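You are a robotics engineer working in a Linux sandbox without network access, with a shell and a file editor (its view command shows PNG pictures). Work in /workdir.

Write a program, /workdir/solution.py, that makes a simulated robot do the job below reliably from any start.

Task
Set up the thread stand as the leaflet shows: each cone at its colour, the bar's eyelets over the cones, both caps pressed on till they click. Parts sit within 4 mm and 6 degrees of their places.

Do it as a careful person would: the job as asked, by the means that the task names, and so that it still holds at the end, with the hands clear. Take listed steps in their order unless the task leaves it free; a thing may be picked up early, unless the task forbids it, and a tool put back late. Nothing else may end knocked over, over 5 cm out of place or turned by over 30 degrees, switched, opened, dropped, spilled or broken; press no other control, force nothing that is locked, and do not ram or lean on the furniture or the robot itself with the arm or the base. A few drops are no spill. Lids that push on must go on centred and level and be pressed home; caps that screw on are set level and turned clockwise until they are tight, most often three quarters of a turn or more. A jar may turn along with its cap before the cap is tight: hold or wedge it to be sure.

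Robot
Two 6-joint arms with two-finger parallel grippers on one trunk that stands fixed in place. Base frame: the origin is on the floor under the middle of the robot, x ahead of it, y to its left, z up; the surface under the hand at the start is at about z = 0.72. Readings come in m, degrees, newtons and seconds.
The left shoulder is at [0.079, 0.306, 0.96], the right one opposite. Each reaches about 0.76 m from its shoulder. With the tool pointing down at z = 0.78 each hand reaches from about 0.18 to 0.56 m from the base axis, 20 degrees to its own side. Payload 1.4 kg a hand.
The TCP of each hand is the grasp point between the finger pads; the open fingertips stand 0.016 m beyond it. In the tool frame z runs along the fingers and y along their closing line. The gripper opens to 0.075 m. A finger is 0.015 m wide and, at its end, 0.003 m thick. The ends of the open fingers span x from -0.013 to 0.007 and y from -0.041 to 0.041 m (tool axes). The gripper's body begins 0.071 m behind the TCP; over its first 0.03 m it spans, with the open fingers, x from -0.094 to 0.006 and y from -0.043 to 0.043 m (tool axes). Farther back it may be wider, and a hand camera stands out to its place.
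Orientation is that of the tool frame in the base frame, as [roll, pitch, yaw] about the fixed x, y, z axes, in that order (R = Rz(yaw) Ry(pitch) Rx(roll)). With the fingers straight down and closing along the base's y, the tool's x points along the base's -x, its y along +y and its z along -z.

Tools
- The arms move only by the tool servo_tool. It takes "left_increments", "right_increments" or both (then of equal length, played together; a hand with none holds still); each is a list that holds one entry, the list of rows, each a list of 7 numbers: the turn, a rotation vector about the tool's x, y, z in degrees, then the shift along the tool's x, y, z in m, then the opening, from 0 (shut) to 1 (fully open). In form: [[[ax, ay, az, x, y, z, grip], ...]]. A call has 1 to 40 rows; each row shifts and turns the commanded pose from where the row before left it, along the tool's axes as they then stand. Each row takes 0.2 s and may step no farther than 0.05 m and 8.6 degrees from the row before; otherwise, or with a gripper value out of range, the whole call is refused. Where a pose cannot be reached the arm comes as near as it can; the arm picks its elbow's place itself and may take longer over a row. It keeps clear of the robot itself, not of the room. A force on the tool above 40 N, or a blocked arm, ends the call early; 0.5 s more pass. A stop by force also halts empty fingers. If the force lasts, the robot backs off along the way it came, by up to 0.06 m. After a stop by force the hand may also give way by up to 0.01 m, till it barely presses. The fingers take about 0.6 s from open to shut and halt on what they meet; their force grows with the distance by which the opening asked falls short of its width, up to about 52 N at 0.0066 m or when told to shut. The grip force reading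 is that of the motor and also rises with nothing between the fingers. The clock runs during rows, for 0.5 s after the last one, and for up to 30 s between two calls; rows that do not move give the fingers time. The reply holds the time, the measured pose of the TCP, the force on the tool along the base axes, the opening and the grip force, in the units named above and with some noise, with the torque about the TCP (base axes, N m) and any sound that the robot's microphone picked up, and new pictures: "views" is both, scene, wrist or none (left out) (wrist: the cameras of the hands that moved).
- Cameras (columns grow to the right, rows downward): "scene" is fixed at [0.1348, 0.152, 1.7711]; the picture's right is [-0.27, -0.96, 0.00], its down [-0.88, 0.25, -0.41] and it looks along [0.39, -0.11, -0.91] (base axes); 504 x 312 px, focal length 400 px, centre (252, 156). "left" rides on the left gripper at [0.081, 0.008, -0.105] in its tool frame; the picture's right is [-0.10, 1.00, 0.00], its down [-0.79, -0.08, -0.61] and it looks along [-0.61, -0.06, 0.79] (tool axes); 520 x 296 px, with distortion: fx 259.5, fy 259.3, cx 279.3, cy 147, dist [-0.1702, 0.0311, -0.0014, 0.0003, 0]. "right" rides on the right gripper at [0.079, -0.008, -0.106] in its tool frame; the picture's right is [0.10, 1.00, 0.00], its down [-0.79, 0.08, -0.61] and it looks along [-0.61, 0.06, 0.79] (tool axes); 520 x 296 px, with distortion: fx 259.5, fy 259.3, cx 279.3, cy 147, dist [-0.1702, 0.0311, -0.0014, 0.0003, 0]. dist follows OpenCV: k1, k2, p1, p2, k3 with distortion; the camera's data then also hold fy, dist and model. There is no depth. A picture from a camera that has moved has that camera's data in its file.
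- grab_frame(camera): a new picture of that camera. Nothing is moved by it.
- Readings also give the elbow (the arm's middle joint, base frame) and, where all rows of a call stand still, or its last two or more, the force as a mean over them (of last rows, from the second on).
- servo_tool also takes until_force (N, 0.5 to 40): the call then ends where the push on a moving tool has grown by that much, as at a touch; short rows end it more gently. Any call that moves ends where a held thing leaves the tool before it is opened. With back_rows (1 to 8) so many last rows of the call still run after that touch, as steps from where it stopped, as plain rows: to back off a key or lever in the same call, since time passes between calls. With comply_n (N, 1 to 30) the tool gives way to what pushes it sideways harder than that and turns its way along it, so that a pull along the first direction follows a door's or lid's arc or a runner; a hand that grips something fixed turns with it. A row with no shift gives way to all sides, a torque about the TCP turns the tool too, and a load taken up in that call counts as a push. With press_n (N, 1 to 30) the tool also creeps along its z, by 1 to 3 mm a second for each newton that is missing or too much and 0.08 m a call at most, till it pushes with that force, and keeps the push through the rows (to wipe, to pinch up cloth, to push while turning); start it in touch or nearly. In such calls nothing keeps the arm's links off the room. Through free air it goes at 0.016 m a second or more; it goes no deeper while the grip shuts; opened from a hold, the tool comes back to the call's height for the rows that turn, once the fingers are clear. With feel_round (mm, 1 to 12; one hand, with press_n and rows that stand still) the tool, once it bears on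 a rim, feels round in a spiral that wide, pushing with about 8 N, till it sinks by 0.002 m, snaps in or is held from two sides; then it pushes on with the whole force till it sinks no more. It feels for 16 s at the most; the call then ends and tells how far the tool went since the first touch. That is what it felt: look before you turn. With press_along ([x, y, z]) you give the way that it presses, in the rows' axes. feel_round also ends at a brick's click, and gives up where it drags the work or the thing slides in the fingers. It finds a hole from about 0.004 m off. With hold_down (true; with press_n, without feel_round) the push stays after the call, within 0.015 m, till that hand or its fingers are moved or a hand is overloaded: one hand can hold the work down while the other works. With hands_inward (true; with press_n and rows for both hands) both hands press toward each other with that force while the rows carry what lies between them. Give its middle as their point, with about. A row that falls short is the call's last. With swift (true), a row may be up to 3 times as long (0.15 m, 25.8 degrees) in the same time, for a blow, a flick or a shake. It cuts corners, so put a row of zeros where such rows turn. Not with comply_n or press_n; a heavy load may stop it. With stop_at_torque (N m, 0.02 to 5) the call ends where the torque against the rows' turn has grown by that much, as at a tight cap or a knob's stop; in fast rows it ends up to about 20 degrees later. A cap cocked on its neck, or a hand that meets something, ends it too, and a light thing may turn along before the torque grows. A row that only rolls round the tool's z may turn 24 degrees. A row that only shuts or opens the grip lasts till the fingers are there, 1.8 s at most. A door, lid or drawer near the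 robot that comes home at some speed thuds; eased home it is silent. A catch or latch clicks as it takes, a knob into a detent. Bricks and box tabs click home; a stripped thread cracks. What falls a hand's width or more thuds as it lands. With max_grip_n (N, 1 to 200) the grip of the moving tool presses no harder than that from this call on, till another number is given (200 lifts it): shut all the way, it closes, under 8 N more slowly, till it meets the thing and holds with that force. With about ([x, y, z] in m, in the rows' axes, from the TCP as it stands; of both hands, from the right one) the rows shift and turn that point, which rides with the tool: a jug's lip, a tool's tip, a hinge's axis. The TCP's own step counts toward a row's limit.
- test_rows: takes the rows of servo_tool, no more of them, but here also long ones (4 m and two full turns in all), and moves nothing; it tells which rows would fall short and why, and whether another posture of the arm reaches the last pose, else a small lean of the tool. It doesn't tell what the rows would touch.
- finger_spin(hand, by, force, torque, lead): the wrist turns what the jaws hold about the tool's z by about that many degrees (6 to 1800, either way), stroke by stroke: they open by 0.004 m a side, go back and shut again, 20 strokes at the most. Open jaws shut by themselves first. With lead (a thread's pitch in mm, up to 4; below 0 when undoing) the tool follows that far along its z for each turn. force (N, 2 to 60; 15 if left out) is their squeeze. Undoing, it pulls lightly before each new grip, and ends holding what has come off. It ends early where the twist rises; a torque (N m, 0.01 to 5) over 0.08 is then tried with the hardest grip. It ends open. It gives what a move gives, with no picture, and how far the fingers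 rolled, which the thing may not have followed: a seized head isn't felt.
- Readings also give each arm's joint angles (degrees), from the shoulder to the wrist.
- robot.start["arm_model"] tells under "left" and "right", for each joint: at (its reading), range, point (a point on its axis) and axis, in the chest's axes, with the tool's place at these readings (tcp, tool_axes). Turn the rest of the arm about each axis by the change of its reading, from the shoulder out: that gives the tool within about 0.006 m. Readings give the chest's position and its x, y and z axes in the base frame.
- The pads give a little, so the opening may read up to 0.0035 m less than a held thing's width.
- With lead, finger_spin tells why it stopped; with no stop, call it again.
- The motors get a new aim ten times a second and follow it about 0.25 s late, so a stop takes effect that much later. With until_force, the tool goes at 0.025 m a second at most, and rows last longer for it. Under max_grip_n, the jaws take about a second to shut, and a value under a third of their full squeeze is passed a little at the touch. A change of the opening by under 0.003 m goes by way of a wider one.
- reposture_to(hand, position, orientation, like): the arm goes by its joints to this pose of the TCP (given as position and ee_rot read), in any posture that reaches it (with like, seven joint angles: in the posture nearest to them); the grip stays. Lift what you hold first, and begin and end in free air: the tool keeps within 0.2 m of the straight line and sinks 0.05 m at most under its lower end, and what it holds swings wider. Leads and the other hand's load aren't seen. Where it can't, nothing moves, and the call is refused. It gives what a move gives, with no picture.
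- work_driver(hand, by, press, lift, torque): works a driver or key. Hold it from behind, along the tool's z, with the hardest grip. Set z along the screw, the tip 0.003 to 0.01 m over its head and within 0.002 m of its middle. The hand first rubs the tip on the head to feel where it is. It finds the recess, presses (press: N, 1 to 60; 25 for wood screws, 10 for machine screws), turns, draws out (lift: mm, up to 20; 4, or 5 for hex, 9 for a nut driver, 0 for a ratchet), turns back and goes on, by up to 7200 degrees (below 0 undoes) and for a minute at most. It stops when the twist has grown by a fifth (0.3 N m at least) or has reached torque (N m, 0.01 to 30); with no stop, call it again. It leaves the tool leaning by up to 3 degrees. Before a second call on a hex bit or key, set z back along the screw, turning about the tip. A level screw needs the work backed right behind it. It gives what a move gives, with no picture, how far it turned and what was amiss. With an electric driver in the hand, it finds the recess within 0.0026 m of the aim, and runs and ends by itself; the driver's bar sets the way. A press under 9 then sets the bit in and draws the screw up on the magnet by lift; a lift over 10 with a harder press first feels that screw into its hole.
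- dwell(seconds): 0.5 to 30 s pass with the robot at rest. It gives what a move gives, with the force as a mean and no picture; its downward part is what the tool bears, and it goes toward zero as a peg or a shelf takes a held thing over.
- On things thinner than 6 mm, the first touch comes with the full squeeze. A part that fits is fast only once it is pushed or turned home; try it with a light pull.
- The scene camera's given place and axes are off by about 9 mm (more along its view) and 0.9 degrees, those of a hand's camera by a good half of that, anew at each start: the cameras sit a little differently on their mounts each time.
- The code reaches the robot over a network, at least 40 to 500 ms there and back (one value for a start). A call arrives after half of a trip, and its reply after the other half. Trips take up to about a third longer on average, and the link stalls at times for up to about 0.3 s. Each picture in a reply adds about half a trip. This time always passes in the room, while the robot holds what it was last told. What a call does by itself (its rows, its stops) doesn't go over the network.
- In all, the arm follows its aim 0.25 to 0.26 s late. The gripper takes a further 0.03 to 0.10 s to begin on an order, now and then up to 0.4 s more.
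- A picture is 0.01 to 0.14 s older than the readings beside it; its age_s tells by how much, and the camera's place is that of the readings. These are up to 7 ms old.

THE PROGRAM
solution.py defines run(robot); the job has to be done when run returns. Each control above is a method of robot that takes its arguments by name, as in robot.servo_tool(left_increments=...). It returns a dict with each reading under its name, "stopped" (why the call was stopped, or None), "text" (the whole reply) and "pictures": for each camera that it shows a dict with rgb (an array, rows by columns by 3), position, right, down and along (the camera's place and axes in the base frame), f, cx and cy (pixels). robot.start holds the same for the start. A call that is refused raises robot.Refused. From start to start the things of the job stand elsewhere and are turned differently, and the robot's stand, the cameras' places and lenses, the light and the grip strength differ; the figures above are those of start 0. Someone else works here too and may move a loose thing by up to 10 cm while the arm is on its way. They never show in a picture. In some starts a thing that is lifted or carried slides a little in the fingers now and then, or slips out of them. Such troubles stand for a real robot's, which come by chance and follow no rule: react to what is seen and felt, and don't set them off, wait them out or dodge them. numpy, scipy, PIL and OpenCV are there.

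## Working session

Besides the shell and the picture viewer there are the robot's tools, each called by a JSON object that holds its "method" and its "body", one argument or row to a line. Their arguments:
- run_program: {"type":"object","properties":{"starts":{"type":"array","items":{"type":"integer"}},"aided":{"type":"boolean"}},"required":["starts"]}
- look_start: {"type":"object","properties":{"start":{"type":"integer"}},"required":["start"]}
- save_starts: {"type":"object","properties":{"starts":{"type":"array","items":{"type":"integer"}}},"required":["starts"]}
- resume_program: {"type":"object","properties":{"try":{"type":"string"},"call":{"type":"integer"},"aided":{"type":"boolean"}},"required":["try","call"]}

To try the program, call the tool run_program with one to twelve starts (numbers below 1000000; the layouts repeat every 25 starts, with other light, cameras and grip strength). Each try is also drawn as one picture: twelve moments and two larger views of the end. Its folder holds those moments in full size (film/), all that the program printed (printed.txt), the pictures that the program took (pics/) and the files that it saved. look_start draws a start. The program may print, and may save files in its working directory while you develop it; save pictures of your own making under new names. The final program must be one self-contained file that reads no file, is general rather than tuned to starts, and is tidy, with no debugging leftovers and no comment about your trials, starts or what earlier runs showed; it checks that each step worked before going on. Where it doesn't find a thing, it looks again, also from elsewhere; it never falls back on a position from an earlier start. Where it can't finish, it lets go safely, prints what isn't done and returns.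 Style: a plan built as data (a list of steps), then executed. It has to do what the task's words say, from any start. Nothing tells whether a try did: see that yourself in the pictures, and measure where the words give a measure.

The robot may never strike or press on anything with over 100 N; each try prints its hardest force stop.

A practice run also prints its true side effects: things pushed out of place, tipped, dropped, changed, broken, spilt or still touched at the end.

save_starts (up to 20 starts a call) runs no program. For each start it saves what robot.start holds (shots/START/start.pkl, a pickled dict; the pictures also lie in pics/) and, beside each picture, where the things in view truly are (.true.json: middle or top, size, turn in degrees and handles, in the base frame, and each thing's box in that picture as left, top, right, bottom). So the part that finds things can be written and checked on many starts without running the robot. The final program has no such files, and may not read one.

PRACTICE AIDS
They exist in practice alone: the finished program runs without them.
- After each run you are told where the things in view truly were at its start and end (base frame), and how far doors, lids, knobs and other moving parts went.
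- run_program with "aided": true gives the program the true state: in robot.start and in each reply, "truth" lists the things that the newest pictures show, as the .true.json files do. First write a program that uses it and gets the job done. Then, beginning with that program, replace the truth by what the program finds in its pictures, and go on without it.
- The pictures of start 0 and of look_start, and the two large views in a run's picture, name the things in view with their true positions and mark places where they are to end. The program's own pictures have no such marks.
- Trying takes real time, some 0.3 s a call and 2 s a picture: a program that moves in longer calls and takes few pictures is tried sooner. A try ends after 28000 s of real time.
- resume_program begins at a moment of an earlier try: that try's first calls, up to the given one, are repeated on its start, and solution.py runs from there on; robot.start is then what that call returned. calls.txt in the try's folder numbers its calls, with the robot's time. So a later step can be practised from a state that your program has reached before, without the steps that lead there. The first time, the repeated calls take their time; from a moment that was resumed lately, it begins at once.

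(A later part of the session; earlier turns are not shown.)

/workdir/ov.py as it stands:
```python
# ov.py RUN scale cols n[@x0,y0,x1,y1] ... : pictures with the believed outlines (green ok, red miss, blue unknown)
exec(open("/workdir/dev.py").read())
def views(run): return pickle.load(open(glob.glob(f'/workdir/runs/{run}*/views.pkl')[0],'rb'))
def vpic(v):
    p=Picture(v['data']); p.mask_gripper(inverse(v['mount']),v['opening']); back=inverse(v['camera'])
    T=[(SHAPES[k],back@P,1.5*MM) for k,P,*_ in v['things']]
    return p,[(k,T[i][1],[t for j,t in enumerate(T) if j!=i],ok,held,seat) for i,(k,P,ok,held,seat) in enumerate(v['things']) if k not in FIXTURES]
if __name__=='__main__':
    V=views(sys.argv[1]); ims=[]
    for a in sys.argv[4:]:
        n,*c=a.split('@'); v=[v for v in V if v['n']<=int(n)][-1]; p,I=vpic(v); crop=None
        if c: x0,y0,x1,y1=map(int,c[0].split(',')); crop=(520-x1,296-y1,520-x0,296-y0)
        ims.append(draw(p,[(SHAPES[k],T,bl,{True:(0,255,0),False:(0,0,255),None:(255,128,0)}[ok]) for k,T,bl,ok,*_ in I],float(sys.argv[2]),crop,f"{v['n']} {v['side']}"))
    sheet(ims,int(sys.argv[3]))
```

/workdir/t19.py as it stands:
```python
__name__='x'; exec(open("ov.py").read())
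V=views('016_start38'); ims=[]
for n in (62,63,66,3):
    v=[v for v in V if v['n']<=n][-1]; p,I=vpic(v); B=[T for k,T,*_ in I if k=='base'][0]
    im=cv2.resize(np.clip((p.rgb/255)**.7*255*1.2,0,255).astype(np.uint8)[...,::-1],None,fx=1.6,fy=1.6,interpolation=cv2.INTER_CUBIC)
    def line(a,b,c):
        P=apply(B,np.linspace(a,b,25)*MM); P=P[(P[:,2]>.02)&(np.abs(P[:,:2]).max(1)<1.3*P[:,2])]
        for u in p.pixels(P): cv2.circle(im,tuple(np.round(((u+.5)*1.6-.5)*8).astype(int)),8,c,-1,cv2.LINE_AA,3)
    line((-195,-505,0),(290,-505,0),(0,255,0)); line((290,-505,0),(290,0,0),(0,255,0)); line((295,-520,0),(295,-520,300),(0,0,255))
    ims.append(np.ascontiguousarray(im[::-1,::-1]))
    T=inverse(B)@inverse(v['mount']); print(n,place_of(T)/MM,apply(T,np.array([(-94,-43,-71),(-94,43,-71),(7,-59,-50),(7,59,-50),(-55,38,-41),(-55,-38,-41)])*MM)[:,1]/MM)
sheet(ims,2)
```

View /workdir/v/a.png

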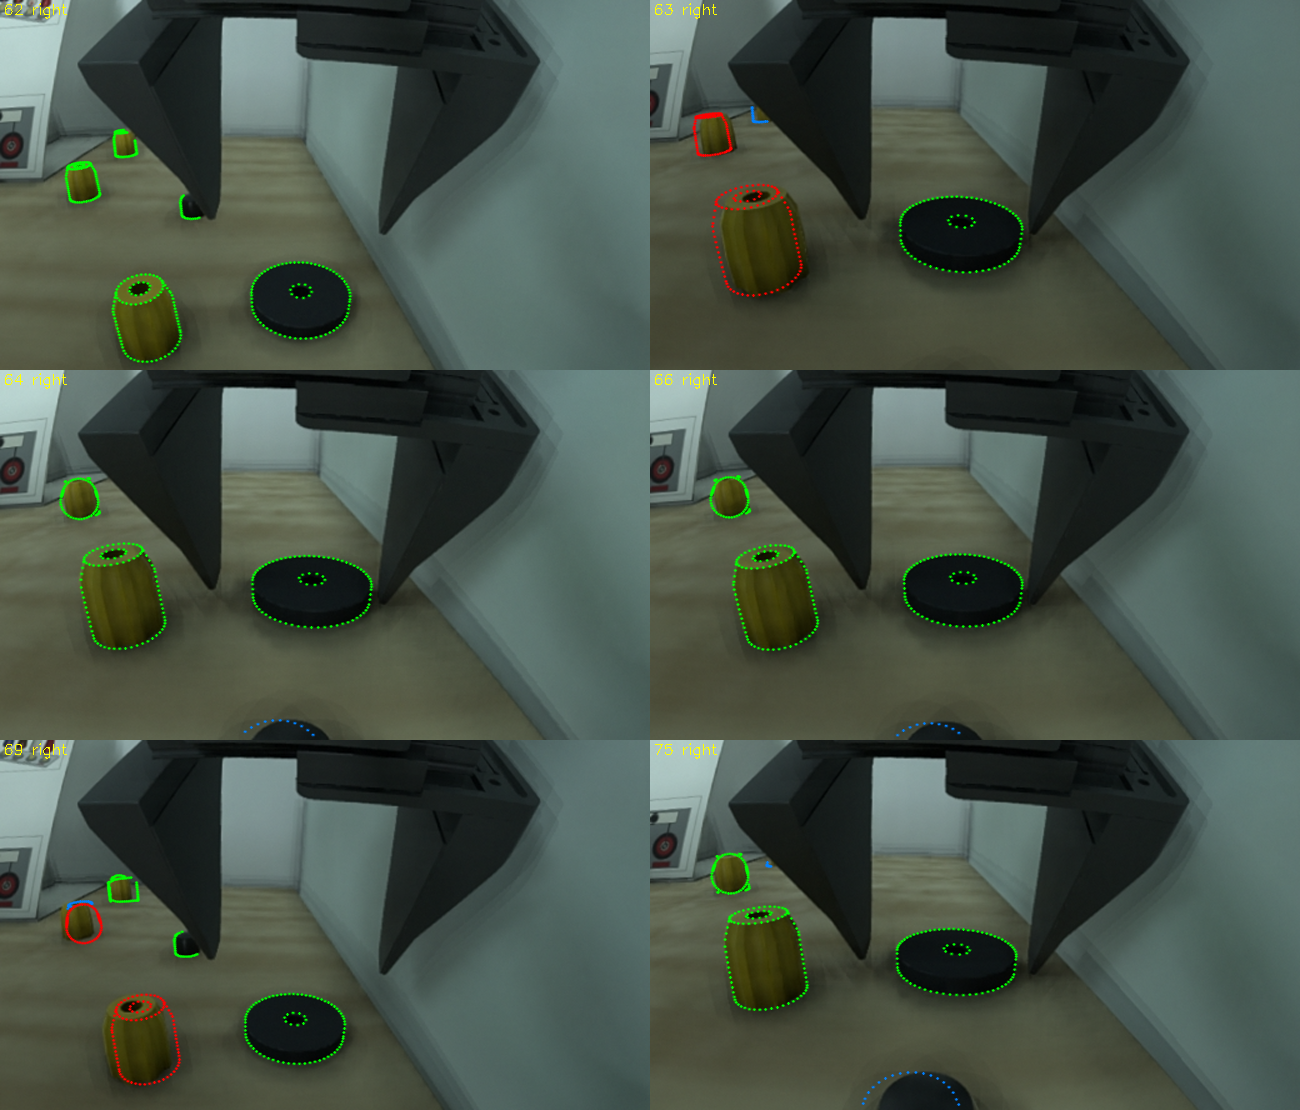

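```bash
cd /workdir; sed -i 's/(62,63,66,3)/(62,6)/' t19.py; python t19.py
```

```text
62 [-105.   -449.11   69.88] [-501.2  -417.35 -499.73 -384.68 -418.06 -492.17]
6 [-196.38 -204.69  248.62] [-195.33 -120.22 -258.82 -155.77 -144.06 -210.43]
```

View /workdir/v/a.png

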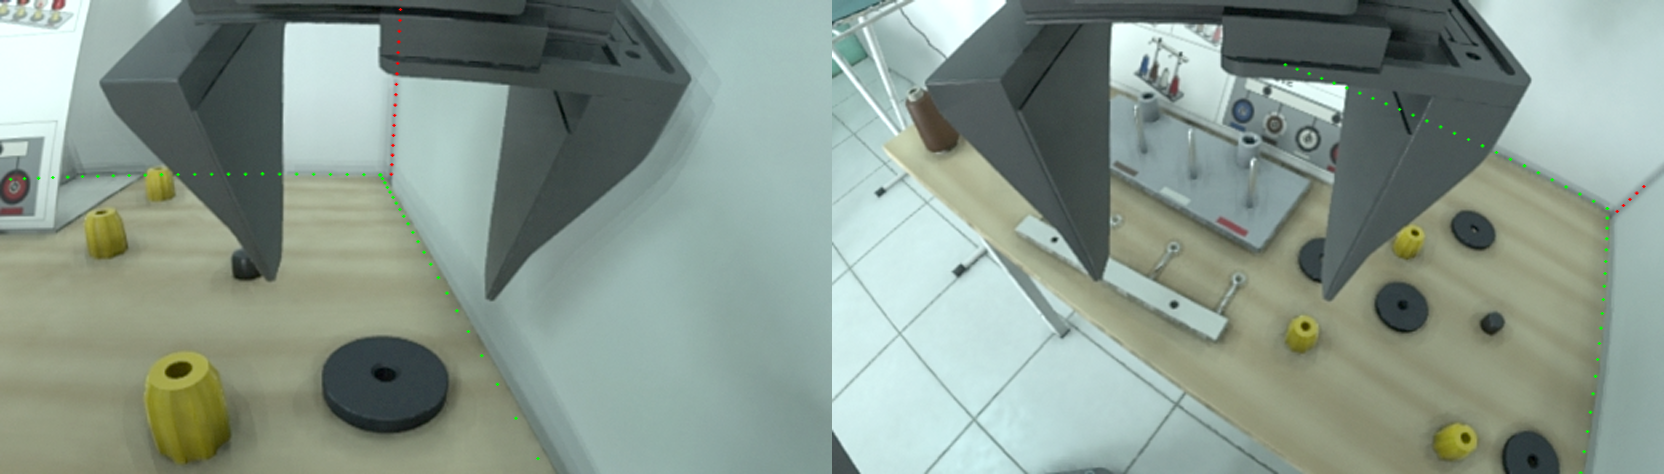

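```bash
cd /workdir; ls; wc -l src/*.py; cat build.py
```

```text
__pycache__
ba0.pkl
ba0.py
build.py
cal1.py
cal2.py
cal3.py
ck.py
dev.py
fing.pkl
fing.py
fr.py
harness.py
kin.py
lag.py
lag2.py
lag3.py
leaf0.py
lv.py
ov.py
pics
rl.py
runs
shfit.py
shots
sm.py
solution.py
src
src_v1
src_v2
start0
sub.py
t1.py
t10.py
t11.py
t12.py
t13.py
t14.py
t15.py
t16.py
t17.py
t18.py
t19.py
t2.py
t3.py
t4.py
t5.py
t6.py
t7.py
t8.py
t9.py
tab.py
up.py
v
vis.py
x1.py
   169 src/a_geom.py
   316 src/b_shapes.py
   164 src/c_see.py
   220 src/d_belief.py
   364 src/e_scene.py
   180 src/f_move.py
   158 src/g_plan.py
   493 src/h_job.py
  2064 total
# build.py [final] | [RUN CALL] [extra.py]
import glob,sys
s=''.join(open(f).read() for f in sorted(glob.glob('/workdir/src/[a-y]_*.py')))
a=sys.argv[1:]; extra=''.join(open(x).read() for x in a if x.endswith('.py')); a=[x for x in a if not x.endswith('.py')]
if a!=['final']: s+=open('/workdir/harness.py').read()+'RESUME=%r\n'%((a[0],int(a[1])) if a else None,)+extra
open('/workdir/solution.py','w').write(s); compile(s,'s','exec')
```

```bash
cd /workdir; cat src/a_geom.py src/b_shapes.py
```

```text
"""Sets up the thread stand with two arms, by eye and by touch.

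One Kalman filter holds the places of all things and the errors of both arms; it is fed by
fitting the outlines of the things to the hand cameras' pictures. The plan is a list of steps,
each of which brings one part to its seat and looks whether it sits there.
"""
import contextlib
import functools
import itertools
from collections import namedtuple

import cv2
import numpy as np
from scipy.spatial.transform import Rotation

MM = 1e-3
DEG = np.pi / 180
TABLE = 0.72
X, Y, Z = 0, 1, 2
UP = np.array([0.0, 0.0, 1.0])
norm = np.linalg.norm


# ---------------------------------------------------------------- poses (4 x 4, also in stacks)

def shift(p):
    p = np.asarray(p, float)
    pose = np.tile(np.eye(4), p.shape[:-1] + (1, 1))
    pose[..., :3, 3] = p
    return pose


def turn(axis, angle):
    angle = np.asarray(angle, float)
    pose = np.tile(np.eye(4), angle.shape + (1, 1))
    i, j = (axis + 1) % 3, (axis + 2) % 3
    pose[..., i, i] = pose[..., j, j] = np.cos(angle)
    pose[..., j, i] = np.sin(angle)
    pose[..., i, j] = -np.sin(angle)
    return pose


def from_twist(step):
    """The pose for a shift and a rotation vector."""
    step = np.asarray(step, float)
    pose = shift(step[..., :3])
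    pose[..., :3, :3] = Rotation.from_rotvec(step[..., 3:]).as_matrix()
    return pose


def to_twist(pose):
    return np.r_[pose[:3, 3], Rotation.from_matrix(pose[:3, :3]).as_rotvec()]


def inverse(pose):
    out = pose.copy()
    out[..., :3, :3] = np.swapaxes(pose[..., :3, :3], -1, -2)
    out[..., :3, 3:] = -out[..., :3, :3] @ pose[..., :3, 3:]
    return out


def apply(pose, points):
    points = np.asarray(points, float)
    if points.ndim == 1:
        return pose[..., :3, :3] @ points + pose[..., :3, 3]
    return points @ np.swapaxes(pose[..., :3, :3], -1, -2) + pose[..., None, :3, 3]


def adjoint(pose):
    """Carries a small twist from the pose's own axes to those of its parent."""
    out = np.zeros((6, 6))
    out[:3, :3] = out[3:, 3:] = pose[:3, :3]
    out[:3, 3:] = np.cross(pose[:3, 3], pose[:3, :3].T).T
    return out


def spread(mm, degrees):
    """The covariance of a pose with these standard deviations along and about its axes."""
    return np.diag(np.r_[np.ones(3) * mm * MM, np.ones(3) * degrees * DEG] ** 2)


def place_of(pose):
    return pose[..., :3, 3]


def heading(pose):
    return np.arctan2(pose[..., 1, 0], pose[..., 0, 0])


def bearing(vector):
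    return np.arctan2(vector[..., 1], vector[..., 0])


def wrapped(angle):
    return (angle + np.pi) % (2 * np.pi) - np.pi


def lean(pose):
    return np.arccos(np.clip(pose[..., 2, 2], -1, 1))


def lies(pose):
    return np.abs(pose[..., 2, 2]) < 0.7


def raised(pose, height):
    return shift(np.multiply.outer(height, UP)) @ pose


def circle(middle, radius):
    angles = np.arange(8) * np.pi / 4
    return middle + radius * np.c_[np.cos(angles), np.sin(angles), 0 * angles]


def pointing(azimuth, tilt):
    """Fingers down, then leant by tilt toward the azimuth."""
    return turn(Z, azimuth) @ turn(Y, np.pi - np.asarray(tilt))


# ---------------------------------------------------------------- the arm's kinematics

AXES = (Z, Y, Y, Y, X, Z)
LINKS = shift([(0, 0, 0), (0.02, 0, 0), (0, 0, 0.264), (0, 0, 0.2522), (0, 0, 0.074), (0, 0, 0)])
FLANGE = shift((0.044, 0, 0.16635))
LIMITS = np.array([(-130, -80, 14, -68, -80, -112), (130, 110, 152, 96, 80, 112)]) * DEG


def forward(q):
    """The frames of the six joints and of the tool, from the arm's root."""
    frames, pose = [], np.eye(4)
    for i, axis in enumerate(AXES):
        pose = pose @ LINKS[i] @ turn(axis, q[..., i])
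        frames.append(pose)
    return np.stack(frames + [pose @ FLANGE], -3)


def backward(tool):
    """Joint angles for a tool pose given from the arm's root; a stretched elbow if too far."""
    wrist = place_of(tool @ inverse(FLANGE))
    yaw = bearing(wrist)
    rest = turn(Z, -yaw) @ tool
    pitch = np.arctan2(rest[..., 0, 2], rest[..., 2, 2])
    upper, fore, hand = LINKS[2:5, 2, 3]
    out = np.hypot(wrist[..., 0], wrist[..., 1]) - LINKS[1, 0, 3] - hand * np.sin(pitch)
    up = wrist[..., 2] - hand * np.cos(pitch)
    elbow = np.arccos(np.clip((out ** 2 + up ** 2 - upper ** 2 - fore ** 2) / (2 * upper * fore), -1, 1))
    shoulder = np.arctan2(out, up) - np.arctan2(fore * np.sin(elbow), upper + fore * np.cos(elbow))
    return np.stack([yaw, shoulder, elbow, wrapped(pitch - shoulder - elbow),
                     -np.arcsin(np.clip(rest[..., 1, 2], -1, 1)),
                     np.arctan2(rest[..., 1, 0], rest[..., 1, 1])], -1)


def jacobian(frames):
    """The tool's twist, in its own axes, for each joint's turn."""
    local = inverse(frames[6]) @ frames[:6]
    axes = local[np.arange(6), :3, AXES]
    return np.r_[np.cross(place_of(local), axes).T, axes.T]


def weight_torques(frames):
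    """About what each joint bears of the arm's own weight, in N m."""
    p = place_of(frames)
    middles = np.stack([(p[..., 1, :] + p[..., 2, :]) / 2, (p[..., 2, :] + p[..., 3, :]) / 2,
                        p[..., 4, :], apply(frames[..., 6, :, :], (-0.03, 0, -0.1))], -2)
    weights = 9.81 * np.array([1.3, 1.0, 0.6, 0.7]) * (np.array([1, 2, 3, 5]) >= np.arange(6)[:, None])
    levers = weights @ middles - weights.sum(1)[:, None] * p[..., :6, :]
    axes = np.stack([frames[..., i, :3, axis] for i, axis in enumerate(AXES)], -2)
    return (np.cross(UP, levers) * axes).sum(-1)


# ---------------------------------------------------------------- shapes (built in mm, kept in m)

class Shape:
    """A solid made of boxes and turned bodies, with the edges that a camera sees of it, running anticlockwise."""

    def __init__(self):
        self.points, self.tangents, self.faces, self.sharp = [], [], [], []
        self.boxes, self.frusta, self.flanks = [], [], []
        self.probes = []

    def edge(self, points, tangents, faces=np.zeros((2, 3)), sharp=True):
        """Edge points between two faces; one that isn't sharp shows only on the silhouette."""
        count = len(points)
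        self.points += list(np.asarray(points) * MM)
        self.tangents += list(np.broadcast_to(tangents, (count, 3)))
        self.faces += list(np.broadcast_to(faces, (count, 2, 3)))
        self.sharp += [sharp] * count

    def line(self, a, b, count, **looks):
        a, b = np.array(a, float), np.array(b, float)
        self.edge(a + np.outer((np.arange(count) + 0.5) / count, b - a), (b - a) / norm(b - a), **looks)

    def rectangle(self, x0, x1, y0, y1, z, counts):
        corners = [(x0, y0, z), (x1, y0, z), (x1, y1, z), (x0, y1, z)]
        for i in range(4):
            self.line(corners[i - 1], corners[i], counts[(i + 1) % 2])

    def box(self, low, high):
        self.boxes.append((np.array(low) * MM, np.array(high) * MM))

    def ring(self, middle, radius, count, slopes=((0, 0), (0, 0)), sharp=True):
        angle = (np.arange(count) + 0.5) * 2 * np.pi / count
        out = np.c_[np.cos(angle), np.sin(angle), 0 * angle]
        faces = np.stack([out * dz - UP * dr for dr, dz in slopes], 1)
        self.edge(np.array(middle) + radius * out, np.cross(UP, out), faces, sharp)

    def rod(self, a, b, radius_a, radius_b, count=0):
        """A frustum, with so many points on each of its two flanks."""
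        frustum = np.r_[a, b, radius_a, radius_b] * MM
        self.frusta.append(frustum)
        self.flanks += [np.r_[frustum, (i + 0.5) / count] for i in range(count)]

    def lathe(self, x, y, profile, pitch, sharp=(), bare=()):
        """An upright turned body; its profile runs upward, and its points lie pitch apart."""
        steps = np.diff(np.r_[[(0, profile[0][1])], profile, [(0, profile[-1][1])]], axis=0)
        for i, (radius, z) in enumerate(profile):
            if i not in bare:
                self.ring((x, y, z), radius, max(6, round(2 * np.pi * radius / pitch)), steps[i:i + 2], i in sharp)
        for (r0, z0), (r1, z1) in zip(profile, profile[1:]):
            if z1 > z0:
                self.rod((x, y, z0), (x, y, z1), r0, r1, round((z1 - z0) / pitch))

    def paint(self, colour, points):
        """Points that show this colour from any side."""
        self.probes.append((colour, np.array(points) * MM))

    def done(self):
        self.points, self.tangents = np.reshape(self.points, (-1, 3)), np.reshape(self.tangents, (-1, 3))
        self.faces, self.sharp = np.reshape(self.faces, (-1, 2, 3)), np.array(self.sharp, bool)
        self.frusta, self.flanks = np.reshape(self.frusta, (-1, 8)), np.reshape(self.flanks, (-1, 9))
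        self.boxes = np.reshape(self.boxes, (-1, 2, 3))
        self.skin = np.concatenate([self.points] + [self.grazing(np.array(eye))[0]
                                                    for eye in ((9.0, 0.1, 1), (0.1, 9.0, 1))])
        self.hull = np.r_[np.zeros((1, 3)), self.skin[::max(1, len(self.skin) // 70)]]
        corners = np.r_[self.skin, self.boxes.reshape(-1, 3), self.frusta[:, :6].reshape(-1, 3)]
        self.low, self.high = corners.min(0), corners.max(0)
        self.middle = (self.low + self.high) / 2
        self.size = norm(corners - self.middle, axis=1).max()
        return self

    def grazing(self, eye):
        """Where the sight lines from eye touch the flanks of the turned bodies."""
        a, b, ra, rb, share = np.split(self.flanks, [3, 6, 7, 8], 1)
        length = norm(b - a, axis=1, keepdims=True)
        axis = (b - a) / length
        height = ((eye - a) * axis).sum(1, keepdims=True)
        toward = eye - a - height * axis
        distance = norm(toward, axis=1, keepdims=True) + 1e-9
        cosine = (ra + (rb - ra) * height / length) / distance
        ok = np.tile(np.abs(cosine[:, 0]) < 0.95, 2)
        side = np.sqrt(np.maximum(1 - cosine ** 2, 0)) * np.cross(axis, toward)
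        out = np.stack([cosine * toward + side, cosine * toward - side]) / distance
        along = b - a + (rb - ra) * out
        return (a + ra * out + share * along).reshape(-1, 3)[ok], (along / length * [[[1]], [[-1]]]).reshape(-1, 3)[ok]

    def edges(self, eye):
        """The edge points that are seen from eye, and their tangents."""
        facing = np.einsum('nfk,nk->nf', self.faces, eye - self.points) >= 0
        shown = (facing.sum(1) == 1) | (facing.all(1) & self.sharp)
        points, tangents = self.grazing(eye)
        points, tangents = np.r_[self.points[shown], points], np.r_[self.tangents[shown], tangents]
        free = ~self.hides(eye, points, -0.3 * MM)
        return points[free], tangents[free]

    def cylindrical(self, points):
        """For each frustum: the points' heights along it and offsets from its axis, and its length."""
        a, b = self.frusta[:, None, :3], self.frusta[:, None, 3:6]
        length = norm(b - a, axis=2)
        axis = (b - a) / length[..., None]
        height = ((points - a) * axis).sum(2)
        return height, points - a - height[..., None] * axis, length

    def hides(self, eye, points, margin):
        """Which of the points lie behind the solid, grown by margin."""
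        hidden = np.zeros(len(points), bool)
        sight = eye - points + 1e-12
        for low, high in self.boxes:
            a, b = (low - margin - points) / sight, (high + margin - points) / sight
            hidden |= np.minimum(a, b).max(1, initial=0) < np.maximum(a, b).min(1, initial=1)
        height, offset, length = self.cylindrical(points)
        eye_height, eye_offset, _ = self.cylindrical(eye[None])
        climb, drift = eye_height - height + 1e-12, eye_offset - offset
        a, b = (-margin - height) / climb, (length + margin - height) / climb
        first, last = np.maximum(np.minimum(a, b), 0), np.minimum(np.maximum(a, b), 1)
        taper = (self.frusta[:, 7:8] - self.frusta[:, 6:7]) / length
        radius, growth = self.frusta[:, 6:7] + margin + taper * height, taper * climb
        square = (drift ** 2).sum(2) - growth ** 2
        linear = (offset * drift).sum(2) - radius * growth
        constant = (offset ** 2).sum(2) - radius ** 2
        nearest = np.clip(-linear / np.maximum(square, 1e-12), first, last)
        least = np.min([(square * t + 2 * linear) * t + constant for t in (first, last, nearest)], 0)
        return hidden | ((first < last) & (least < 0)).any(0)

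    def distance(self, points):
        """How far the points lie outside the solid."""
        height, offset, length = self.cylindrical(points)
        radius = self.frusta[:, 6:7] + (self.frusta[:, 7:8] - self.frusta[:, 6:7]) * np.clip(height / length, 0, 1)
        radial, axial = norm(offset, axis=2) - radius, np.abs(height - length / 2) - length / 2
        gaps = [np.stack([radial, axial, radial * 0 - 1], -1)]
        gaps += [np.maximum(low - points, points - high)[None] for low, high in self.boxes]
        gaps = np.concatenate(gaps)
        return (norm(np.maximum(gaps, 0), axis=2) + np.minimum(gaps.max(2), 0)).min(0)


SPINDLES = (112.5, 37.5, -37.5, -112.5)
SOCKETS = (75.0, -75.0)
SOCKET_X, LABEL_X = 55.7, -34.8
PLATE, PAD, SOCKET_TOP, SPINDLE_TOP = 14.0, 8.0, 46.8, 81.6
SHOULDER, MAST_TOP, BAR = 164.6, 185.6, 11.8
THREADS = ('blue', 'brown', 'white', 'red')


def base_shape():
    shape = Shape()
    shape.box((-42.2, -149.7, 0), (71, 149.7, PLATE - 0.6))
    shape.rectangle(-42.2, 71, -149.7, 149.7, PLATE - 0.6, (20, 50))
    for y in SPINDLES:
        shape.rectangle(LABEL_X - 4.4, LABEL_X + 4.4, y - 17.9, y + 17.9, PLATE + 0.1, (3, 10))
        shape.lathe(0, y, [(4, PLATE), (4, 78.3), (1.7, SPINDLE_TOP)], 5, bare=(0, 1))
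    for y in SOCKETS:
        shape.lathe(SOCKET_X, y, [(12.4, PLATE), (12.4, SOCKET_TOP)], 4, sharp=(1,))
        shape.ring((SOCKET_X, y, SOCKET_TOP), 6.85, 14)
    shape.paint('plate', [(x, y, PLATE) for x in (-30, -10, 20) for y in (-140, -75, 0, 75, 140)])
    shape.paint('vivid', [(LABEL_X, y + dy, PLATE) for y in SPINDLES for dy in (-10, 0, 10)])
    return shape.done()


def pad_shape():
    shape = Shape()
    shape.lathe(0, 0, [(25.8, 0.1), (25.8, 7.4)], 2.5)
    shape.ring((0, 0, 7.4), 5.6, 10)
    shape.paint('black', [(17 * np.cos(a), 17 * np.sin(a), 4) for a in np.arange(8) * np.pi / 4])
    return shape.done()


def holder_shape():
    shape = Shape()
    shape.lathe(0, 0, [(13.45, 0), (12.8, 21.6), (9.8, 29.9)], 2, sharp=(2,))
    shape.ring((0, 0, 29.9), 4.3, 12)
    shape.paint('yellow', [(x, y, 12) for x in (-5, 5) for y in (-5, 5)] + [(0, 0, 6), (0, 0, 18)])
    return shape.done()


def cone_shape(colour):
    shape = Shape()
    shape.lathe(0, 0, [(18.3, 0), (25.4, 10.8), (18, 80.6), (14.7, 84.4), (9.6, 84.4), (8.95, 93.8)], 3.5, sharp=(4, 5))
    shape.ring((0, 0, 93.8), 5.8, 14)
    shape.paint(colour, [(x, y, z) for x in (-8, 8) for y in (-8, 8) for z in (16, 36, 56)])
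    return shape.done()


MAST = np.array([(6.85, 0), (6.85, SHOULDER), (3.4, SHOULDER), (3.4, 183), (1.4, MAST_TOP)])
RACK_SEATS = [(0, 36, 4), (0, -36, 4)]


def rack_shape(masts):
    """The wooden block that the masts stand in."""
    shape = Shape()
    shape.box((-30, -65, 0), (30, 65, 36))
    shape.rectangle(-30, 30, -65, 65, 36, (8, 24))
    for a in (-1, 1):
        shape.line((30 * a, -65 * a, 0), (30 * a, 65 * a, 0), 24, faces=[(a, 0, 0), -UP], sharp=False)
        for b in (-1, 1):
            shape.line((30 * a, 65 * b, 0), (30 * a, 65 * b, 36), 7, faces=[(a, 0, 0), (0, b, 0)])
    shape.paint('wood', [(x, y, 22) for x in (-14, 14) for y in (-50, -15, 15, 50)])
    for x, y, z in RACK_SEATS[:masts]:
        shape.lathe(x, y, MAST + (0, z), 4, bare=(2, 3))
    return shape.done()


def mast_shape():
    shape = Shape()
    shape.lathe(0, 0, MAST, 3, bare=(2, 3))
    shape.paint('steel', [(0, 0, z) for z in range(60, 161, 20)])
    return shape.done()


def bar_shape():
    shape = Shape()
    shape.box((-11, -125, 0), (11, 125, 11.6))
    shape.rectangle(-11, 11, -125, 125, 11.6, (5, 40))
    for a in (-1, 1):
        shape.line((11 * a, -125 * a, 0), (11 * a, 125 * a, 0), 30, faces=[(a, 0, 0), -UP], sharp=False)
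    for y in SOCKETS:
        shape.ring((0, y, 11.6), 4.05, 14)
    for y in SPINDLES:
        shape.rod((-12, y, 6.2), (-48, y, 6.2), 1.1, 1.1, 7)
        shape.lathe(-56, y, [(5.9, 5.85), (5.9, 6.55)], 4)
    shape.paint('white', [(0, y, 8) for y in (-118, -95, -50, -25, 0, 25, 50, 95, 118)])
    return shape.done()


def cap_shape():
    shape = Shape()
    shape.lathe(0, 0, [(9.6, 0), (9.7, 11), (8.6, 14.3), (5.5, 16)], 1.6)
    shape.paint('black', [(x, y, 8) for x in (-3, 3) for y in (-3, 3)])
    return shape.done()


def boxes_shape(*boxes):
    shape = Shape()
    for low, high in boxes:
        shape.box(low, high)
    return shape.done()


def resting(shape, pitch):
    """The shape's pose on a level surface, pitched by so many degrees, with its middle over the origin."""
    pose = turn(Y, pitch * DEG) @ shift(-shape.middle[2] * UP)
    return raised(pose, -apply(pose, shape.skin)[:, 2].min())


CONES = tuple(colour + ' cone' for colour in THREADS)
RACKS = ('rack', 'rack with one mast', 'rack with two masts')
OBLONG = ('bar', *RACKS)
SHAPES = {
    'base': base_shape(), 'pad': pad_shape(), 'holder': holder_shape(), 'mast': mast_shape(),
    'bar': bar_shape(), 'cap': cap_shape(),
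    **{cone: cone_shape(colour) for cone, colour in zip(CONES, THREADS)},
    **{rack: rack_shape(masts) for masts, rack in enumerate(RACKS)},
    'leaflet': boxes_shape(((0, -212, -260), (307, 212, 0))),
    'walls': boxes_shape(((-600, -700, -100), (400, -520, 600)), ((295, -700, -100), (400, 700, 600)),
                         ((-250, 490, -100), (400, 700, 350))),
}
PITCHES = {'holder': (0, 91.7, 180), 'mast': (0, 90), 'cap': (0, 90, 180), **dict.fromkeys(CONES, (0, 96))}
STANCES = {kind: [resting(shape, pitch) for pitch in PITCHES.get(kind, (0,))]
           for kind, shape in SHAPES.items() if len(shape.skin)}
LEAFLET = shift((0.0875, 0, 0)) @ turn(Y, -60 * DEG)
TABLE_TOP = np.array([(-0.195, -0.505), (0.29, 0.41)])

# Brightness and hues against the table's: the middle and the half width.
COLOURS = {
    'plate': ((0.05, -0.15, -0.32), (0.3, 0.05, 0.08)),
    'black': ((-1.15, -0.15, -0.32), (0.35, 0.08, 0.12)),
    'yellow': ((-0.4, 0.06, 1.15), (0.5, 0.12, 0.5)),
    'blue': ((-0.5, -0.46, -0.9), (0.45, 0.16, 0.28)),
    'brown': ((-0.85, 0.16, 0.04), (0.4, 0.11, 0.17)),
    'white': ((0.2, -0.11, -0.24), (0.4, 0.05, 0.09)),
    'red': ((-0.7, 0.95, 0.15), (0.45, 0.35, 0.2)),
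    'wood': ((-0.08, 0.08, 0.11), (0.42, 0.07, 0.1)),
    'steel': ((0.0, -0.06, -0.17), (0.4, 0.09, 0.18)),
}

# One finger's corners in the tool frame, y counted from its pad.
FINGER = np.array([(-54.9, 2.7, -40.7), (-17.85, 0.15, 0.75), (-4.5, 0.1, 15.7), (6.2, 0, 15.6),
                   (6.75, 2.7, 15.9), (6.9, 7.45, -11.6), (7.15, 23.2, -49.8)])
FINGER_ROOT = np.array([(7.5, 24, -60), (0, 28, -75), (-90, 20, -75), (-90, 4, -70)])
PALM = np.array([(7, -50, -56), (7, 50, -56), (7, 70, -100), (7, -70, -100)])


def both_fingers(corners, opening):
    return [(corners + (0, opening / 2 / MM, 0)) * (1, side, 1) for side in (1, -1)]


def fingers_shape(opening):
    shape = Shape()
    for corners, way in zip(both_fingers(FINGER, opening), (1, -1)):
        for a, b, count in zip(corners, corners[1:], (10, 8, 4, 2, 10, 14)):
            shape.line(*[a + 0.06 * (b - a), b - 0.06 * (b - a)][::way], count)
    return shape.done()


@functools.cache
def hand_balls(opening):
    """Balls (x, y, z, radius) that fill the gripper and its camera, in the tool frame."""
    balls = []
    for corners in both_fingers(np.r_[FINGER, FINGER_ROOT], opening):
        for path in ((2, 1, 0, 10), (3, 4, 5, 6), (2, 5), (1, 6), (3, 1)):
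            for a, b in zip(corners[list(path)], corners[list(path[1:])]):
                balls += [(*p, 0) for p in np.linspace(a, b, int(norm(b - a) / 11) + 2)]
    balls += [(x, y, -85, 14) for x in (-80, -56, -32, -8) for y in (-32, 0, 32)]
    balls += [(-44, 0, -125, 38), (-44, 0, -166, 42), (80, 0, -106, 19), (50, 0, -112, 8), (20, 0, -118, 8)]
    return np.unique(np.round(balls, 1), axis=0) * MM


COARSE_HAND = np.array([(0, 0, -10, 42), (-40, 0, -70, 65), (-44, 0, -150, 50), (80, 0, -106, 25)]) * MM


@functools.cache
def hand_shape(opening):
    """The gripper as it hides things from the other hand's camera."""
    half = opening / 2 / MM
    return boxes_shape(((-18, -half - 8, -12), (7, half + 8, 16)), ((-55, -half - 20, -42), (7, half + 20, -12)),
                       ((-94, -half - 28, -200), (7, half + 28, -42)), ((7, -20, -125), (98, 20, -88)))
```

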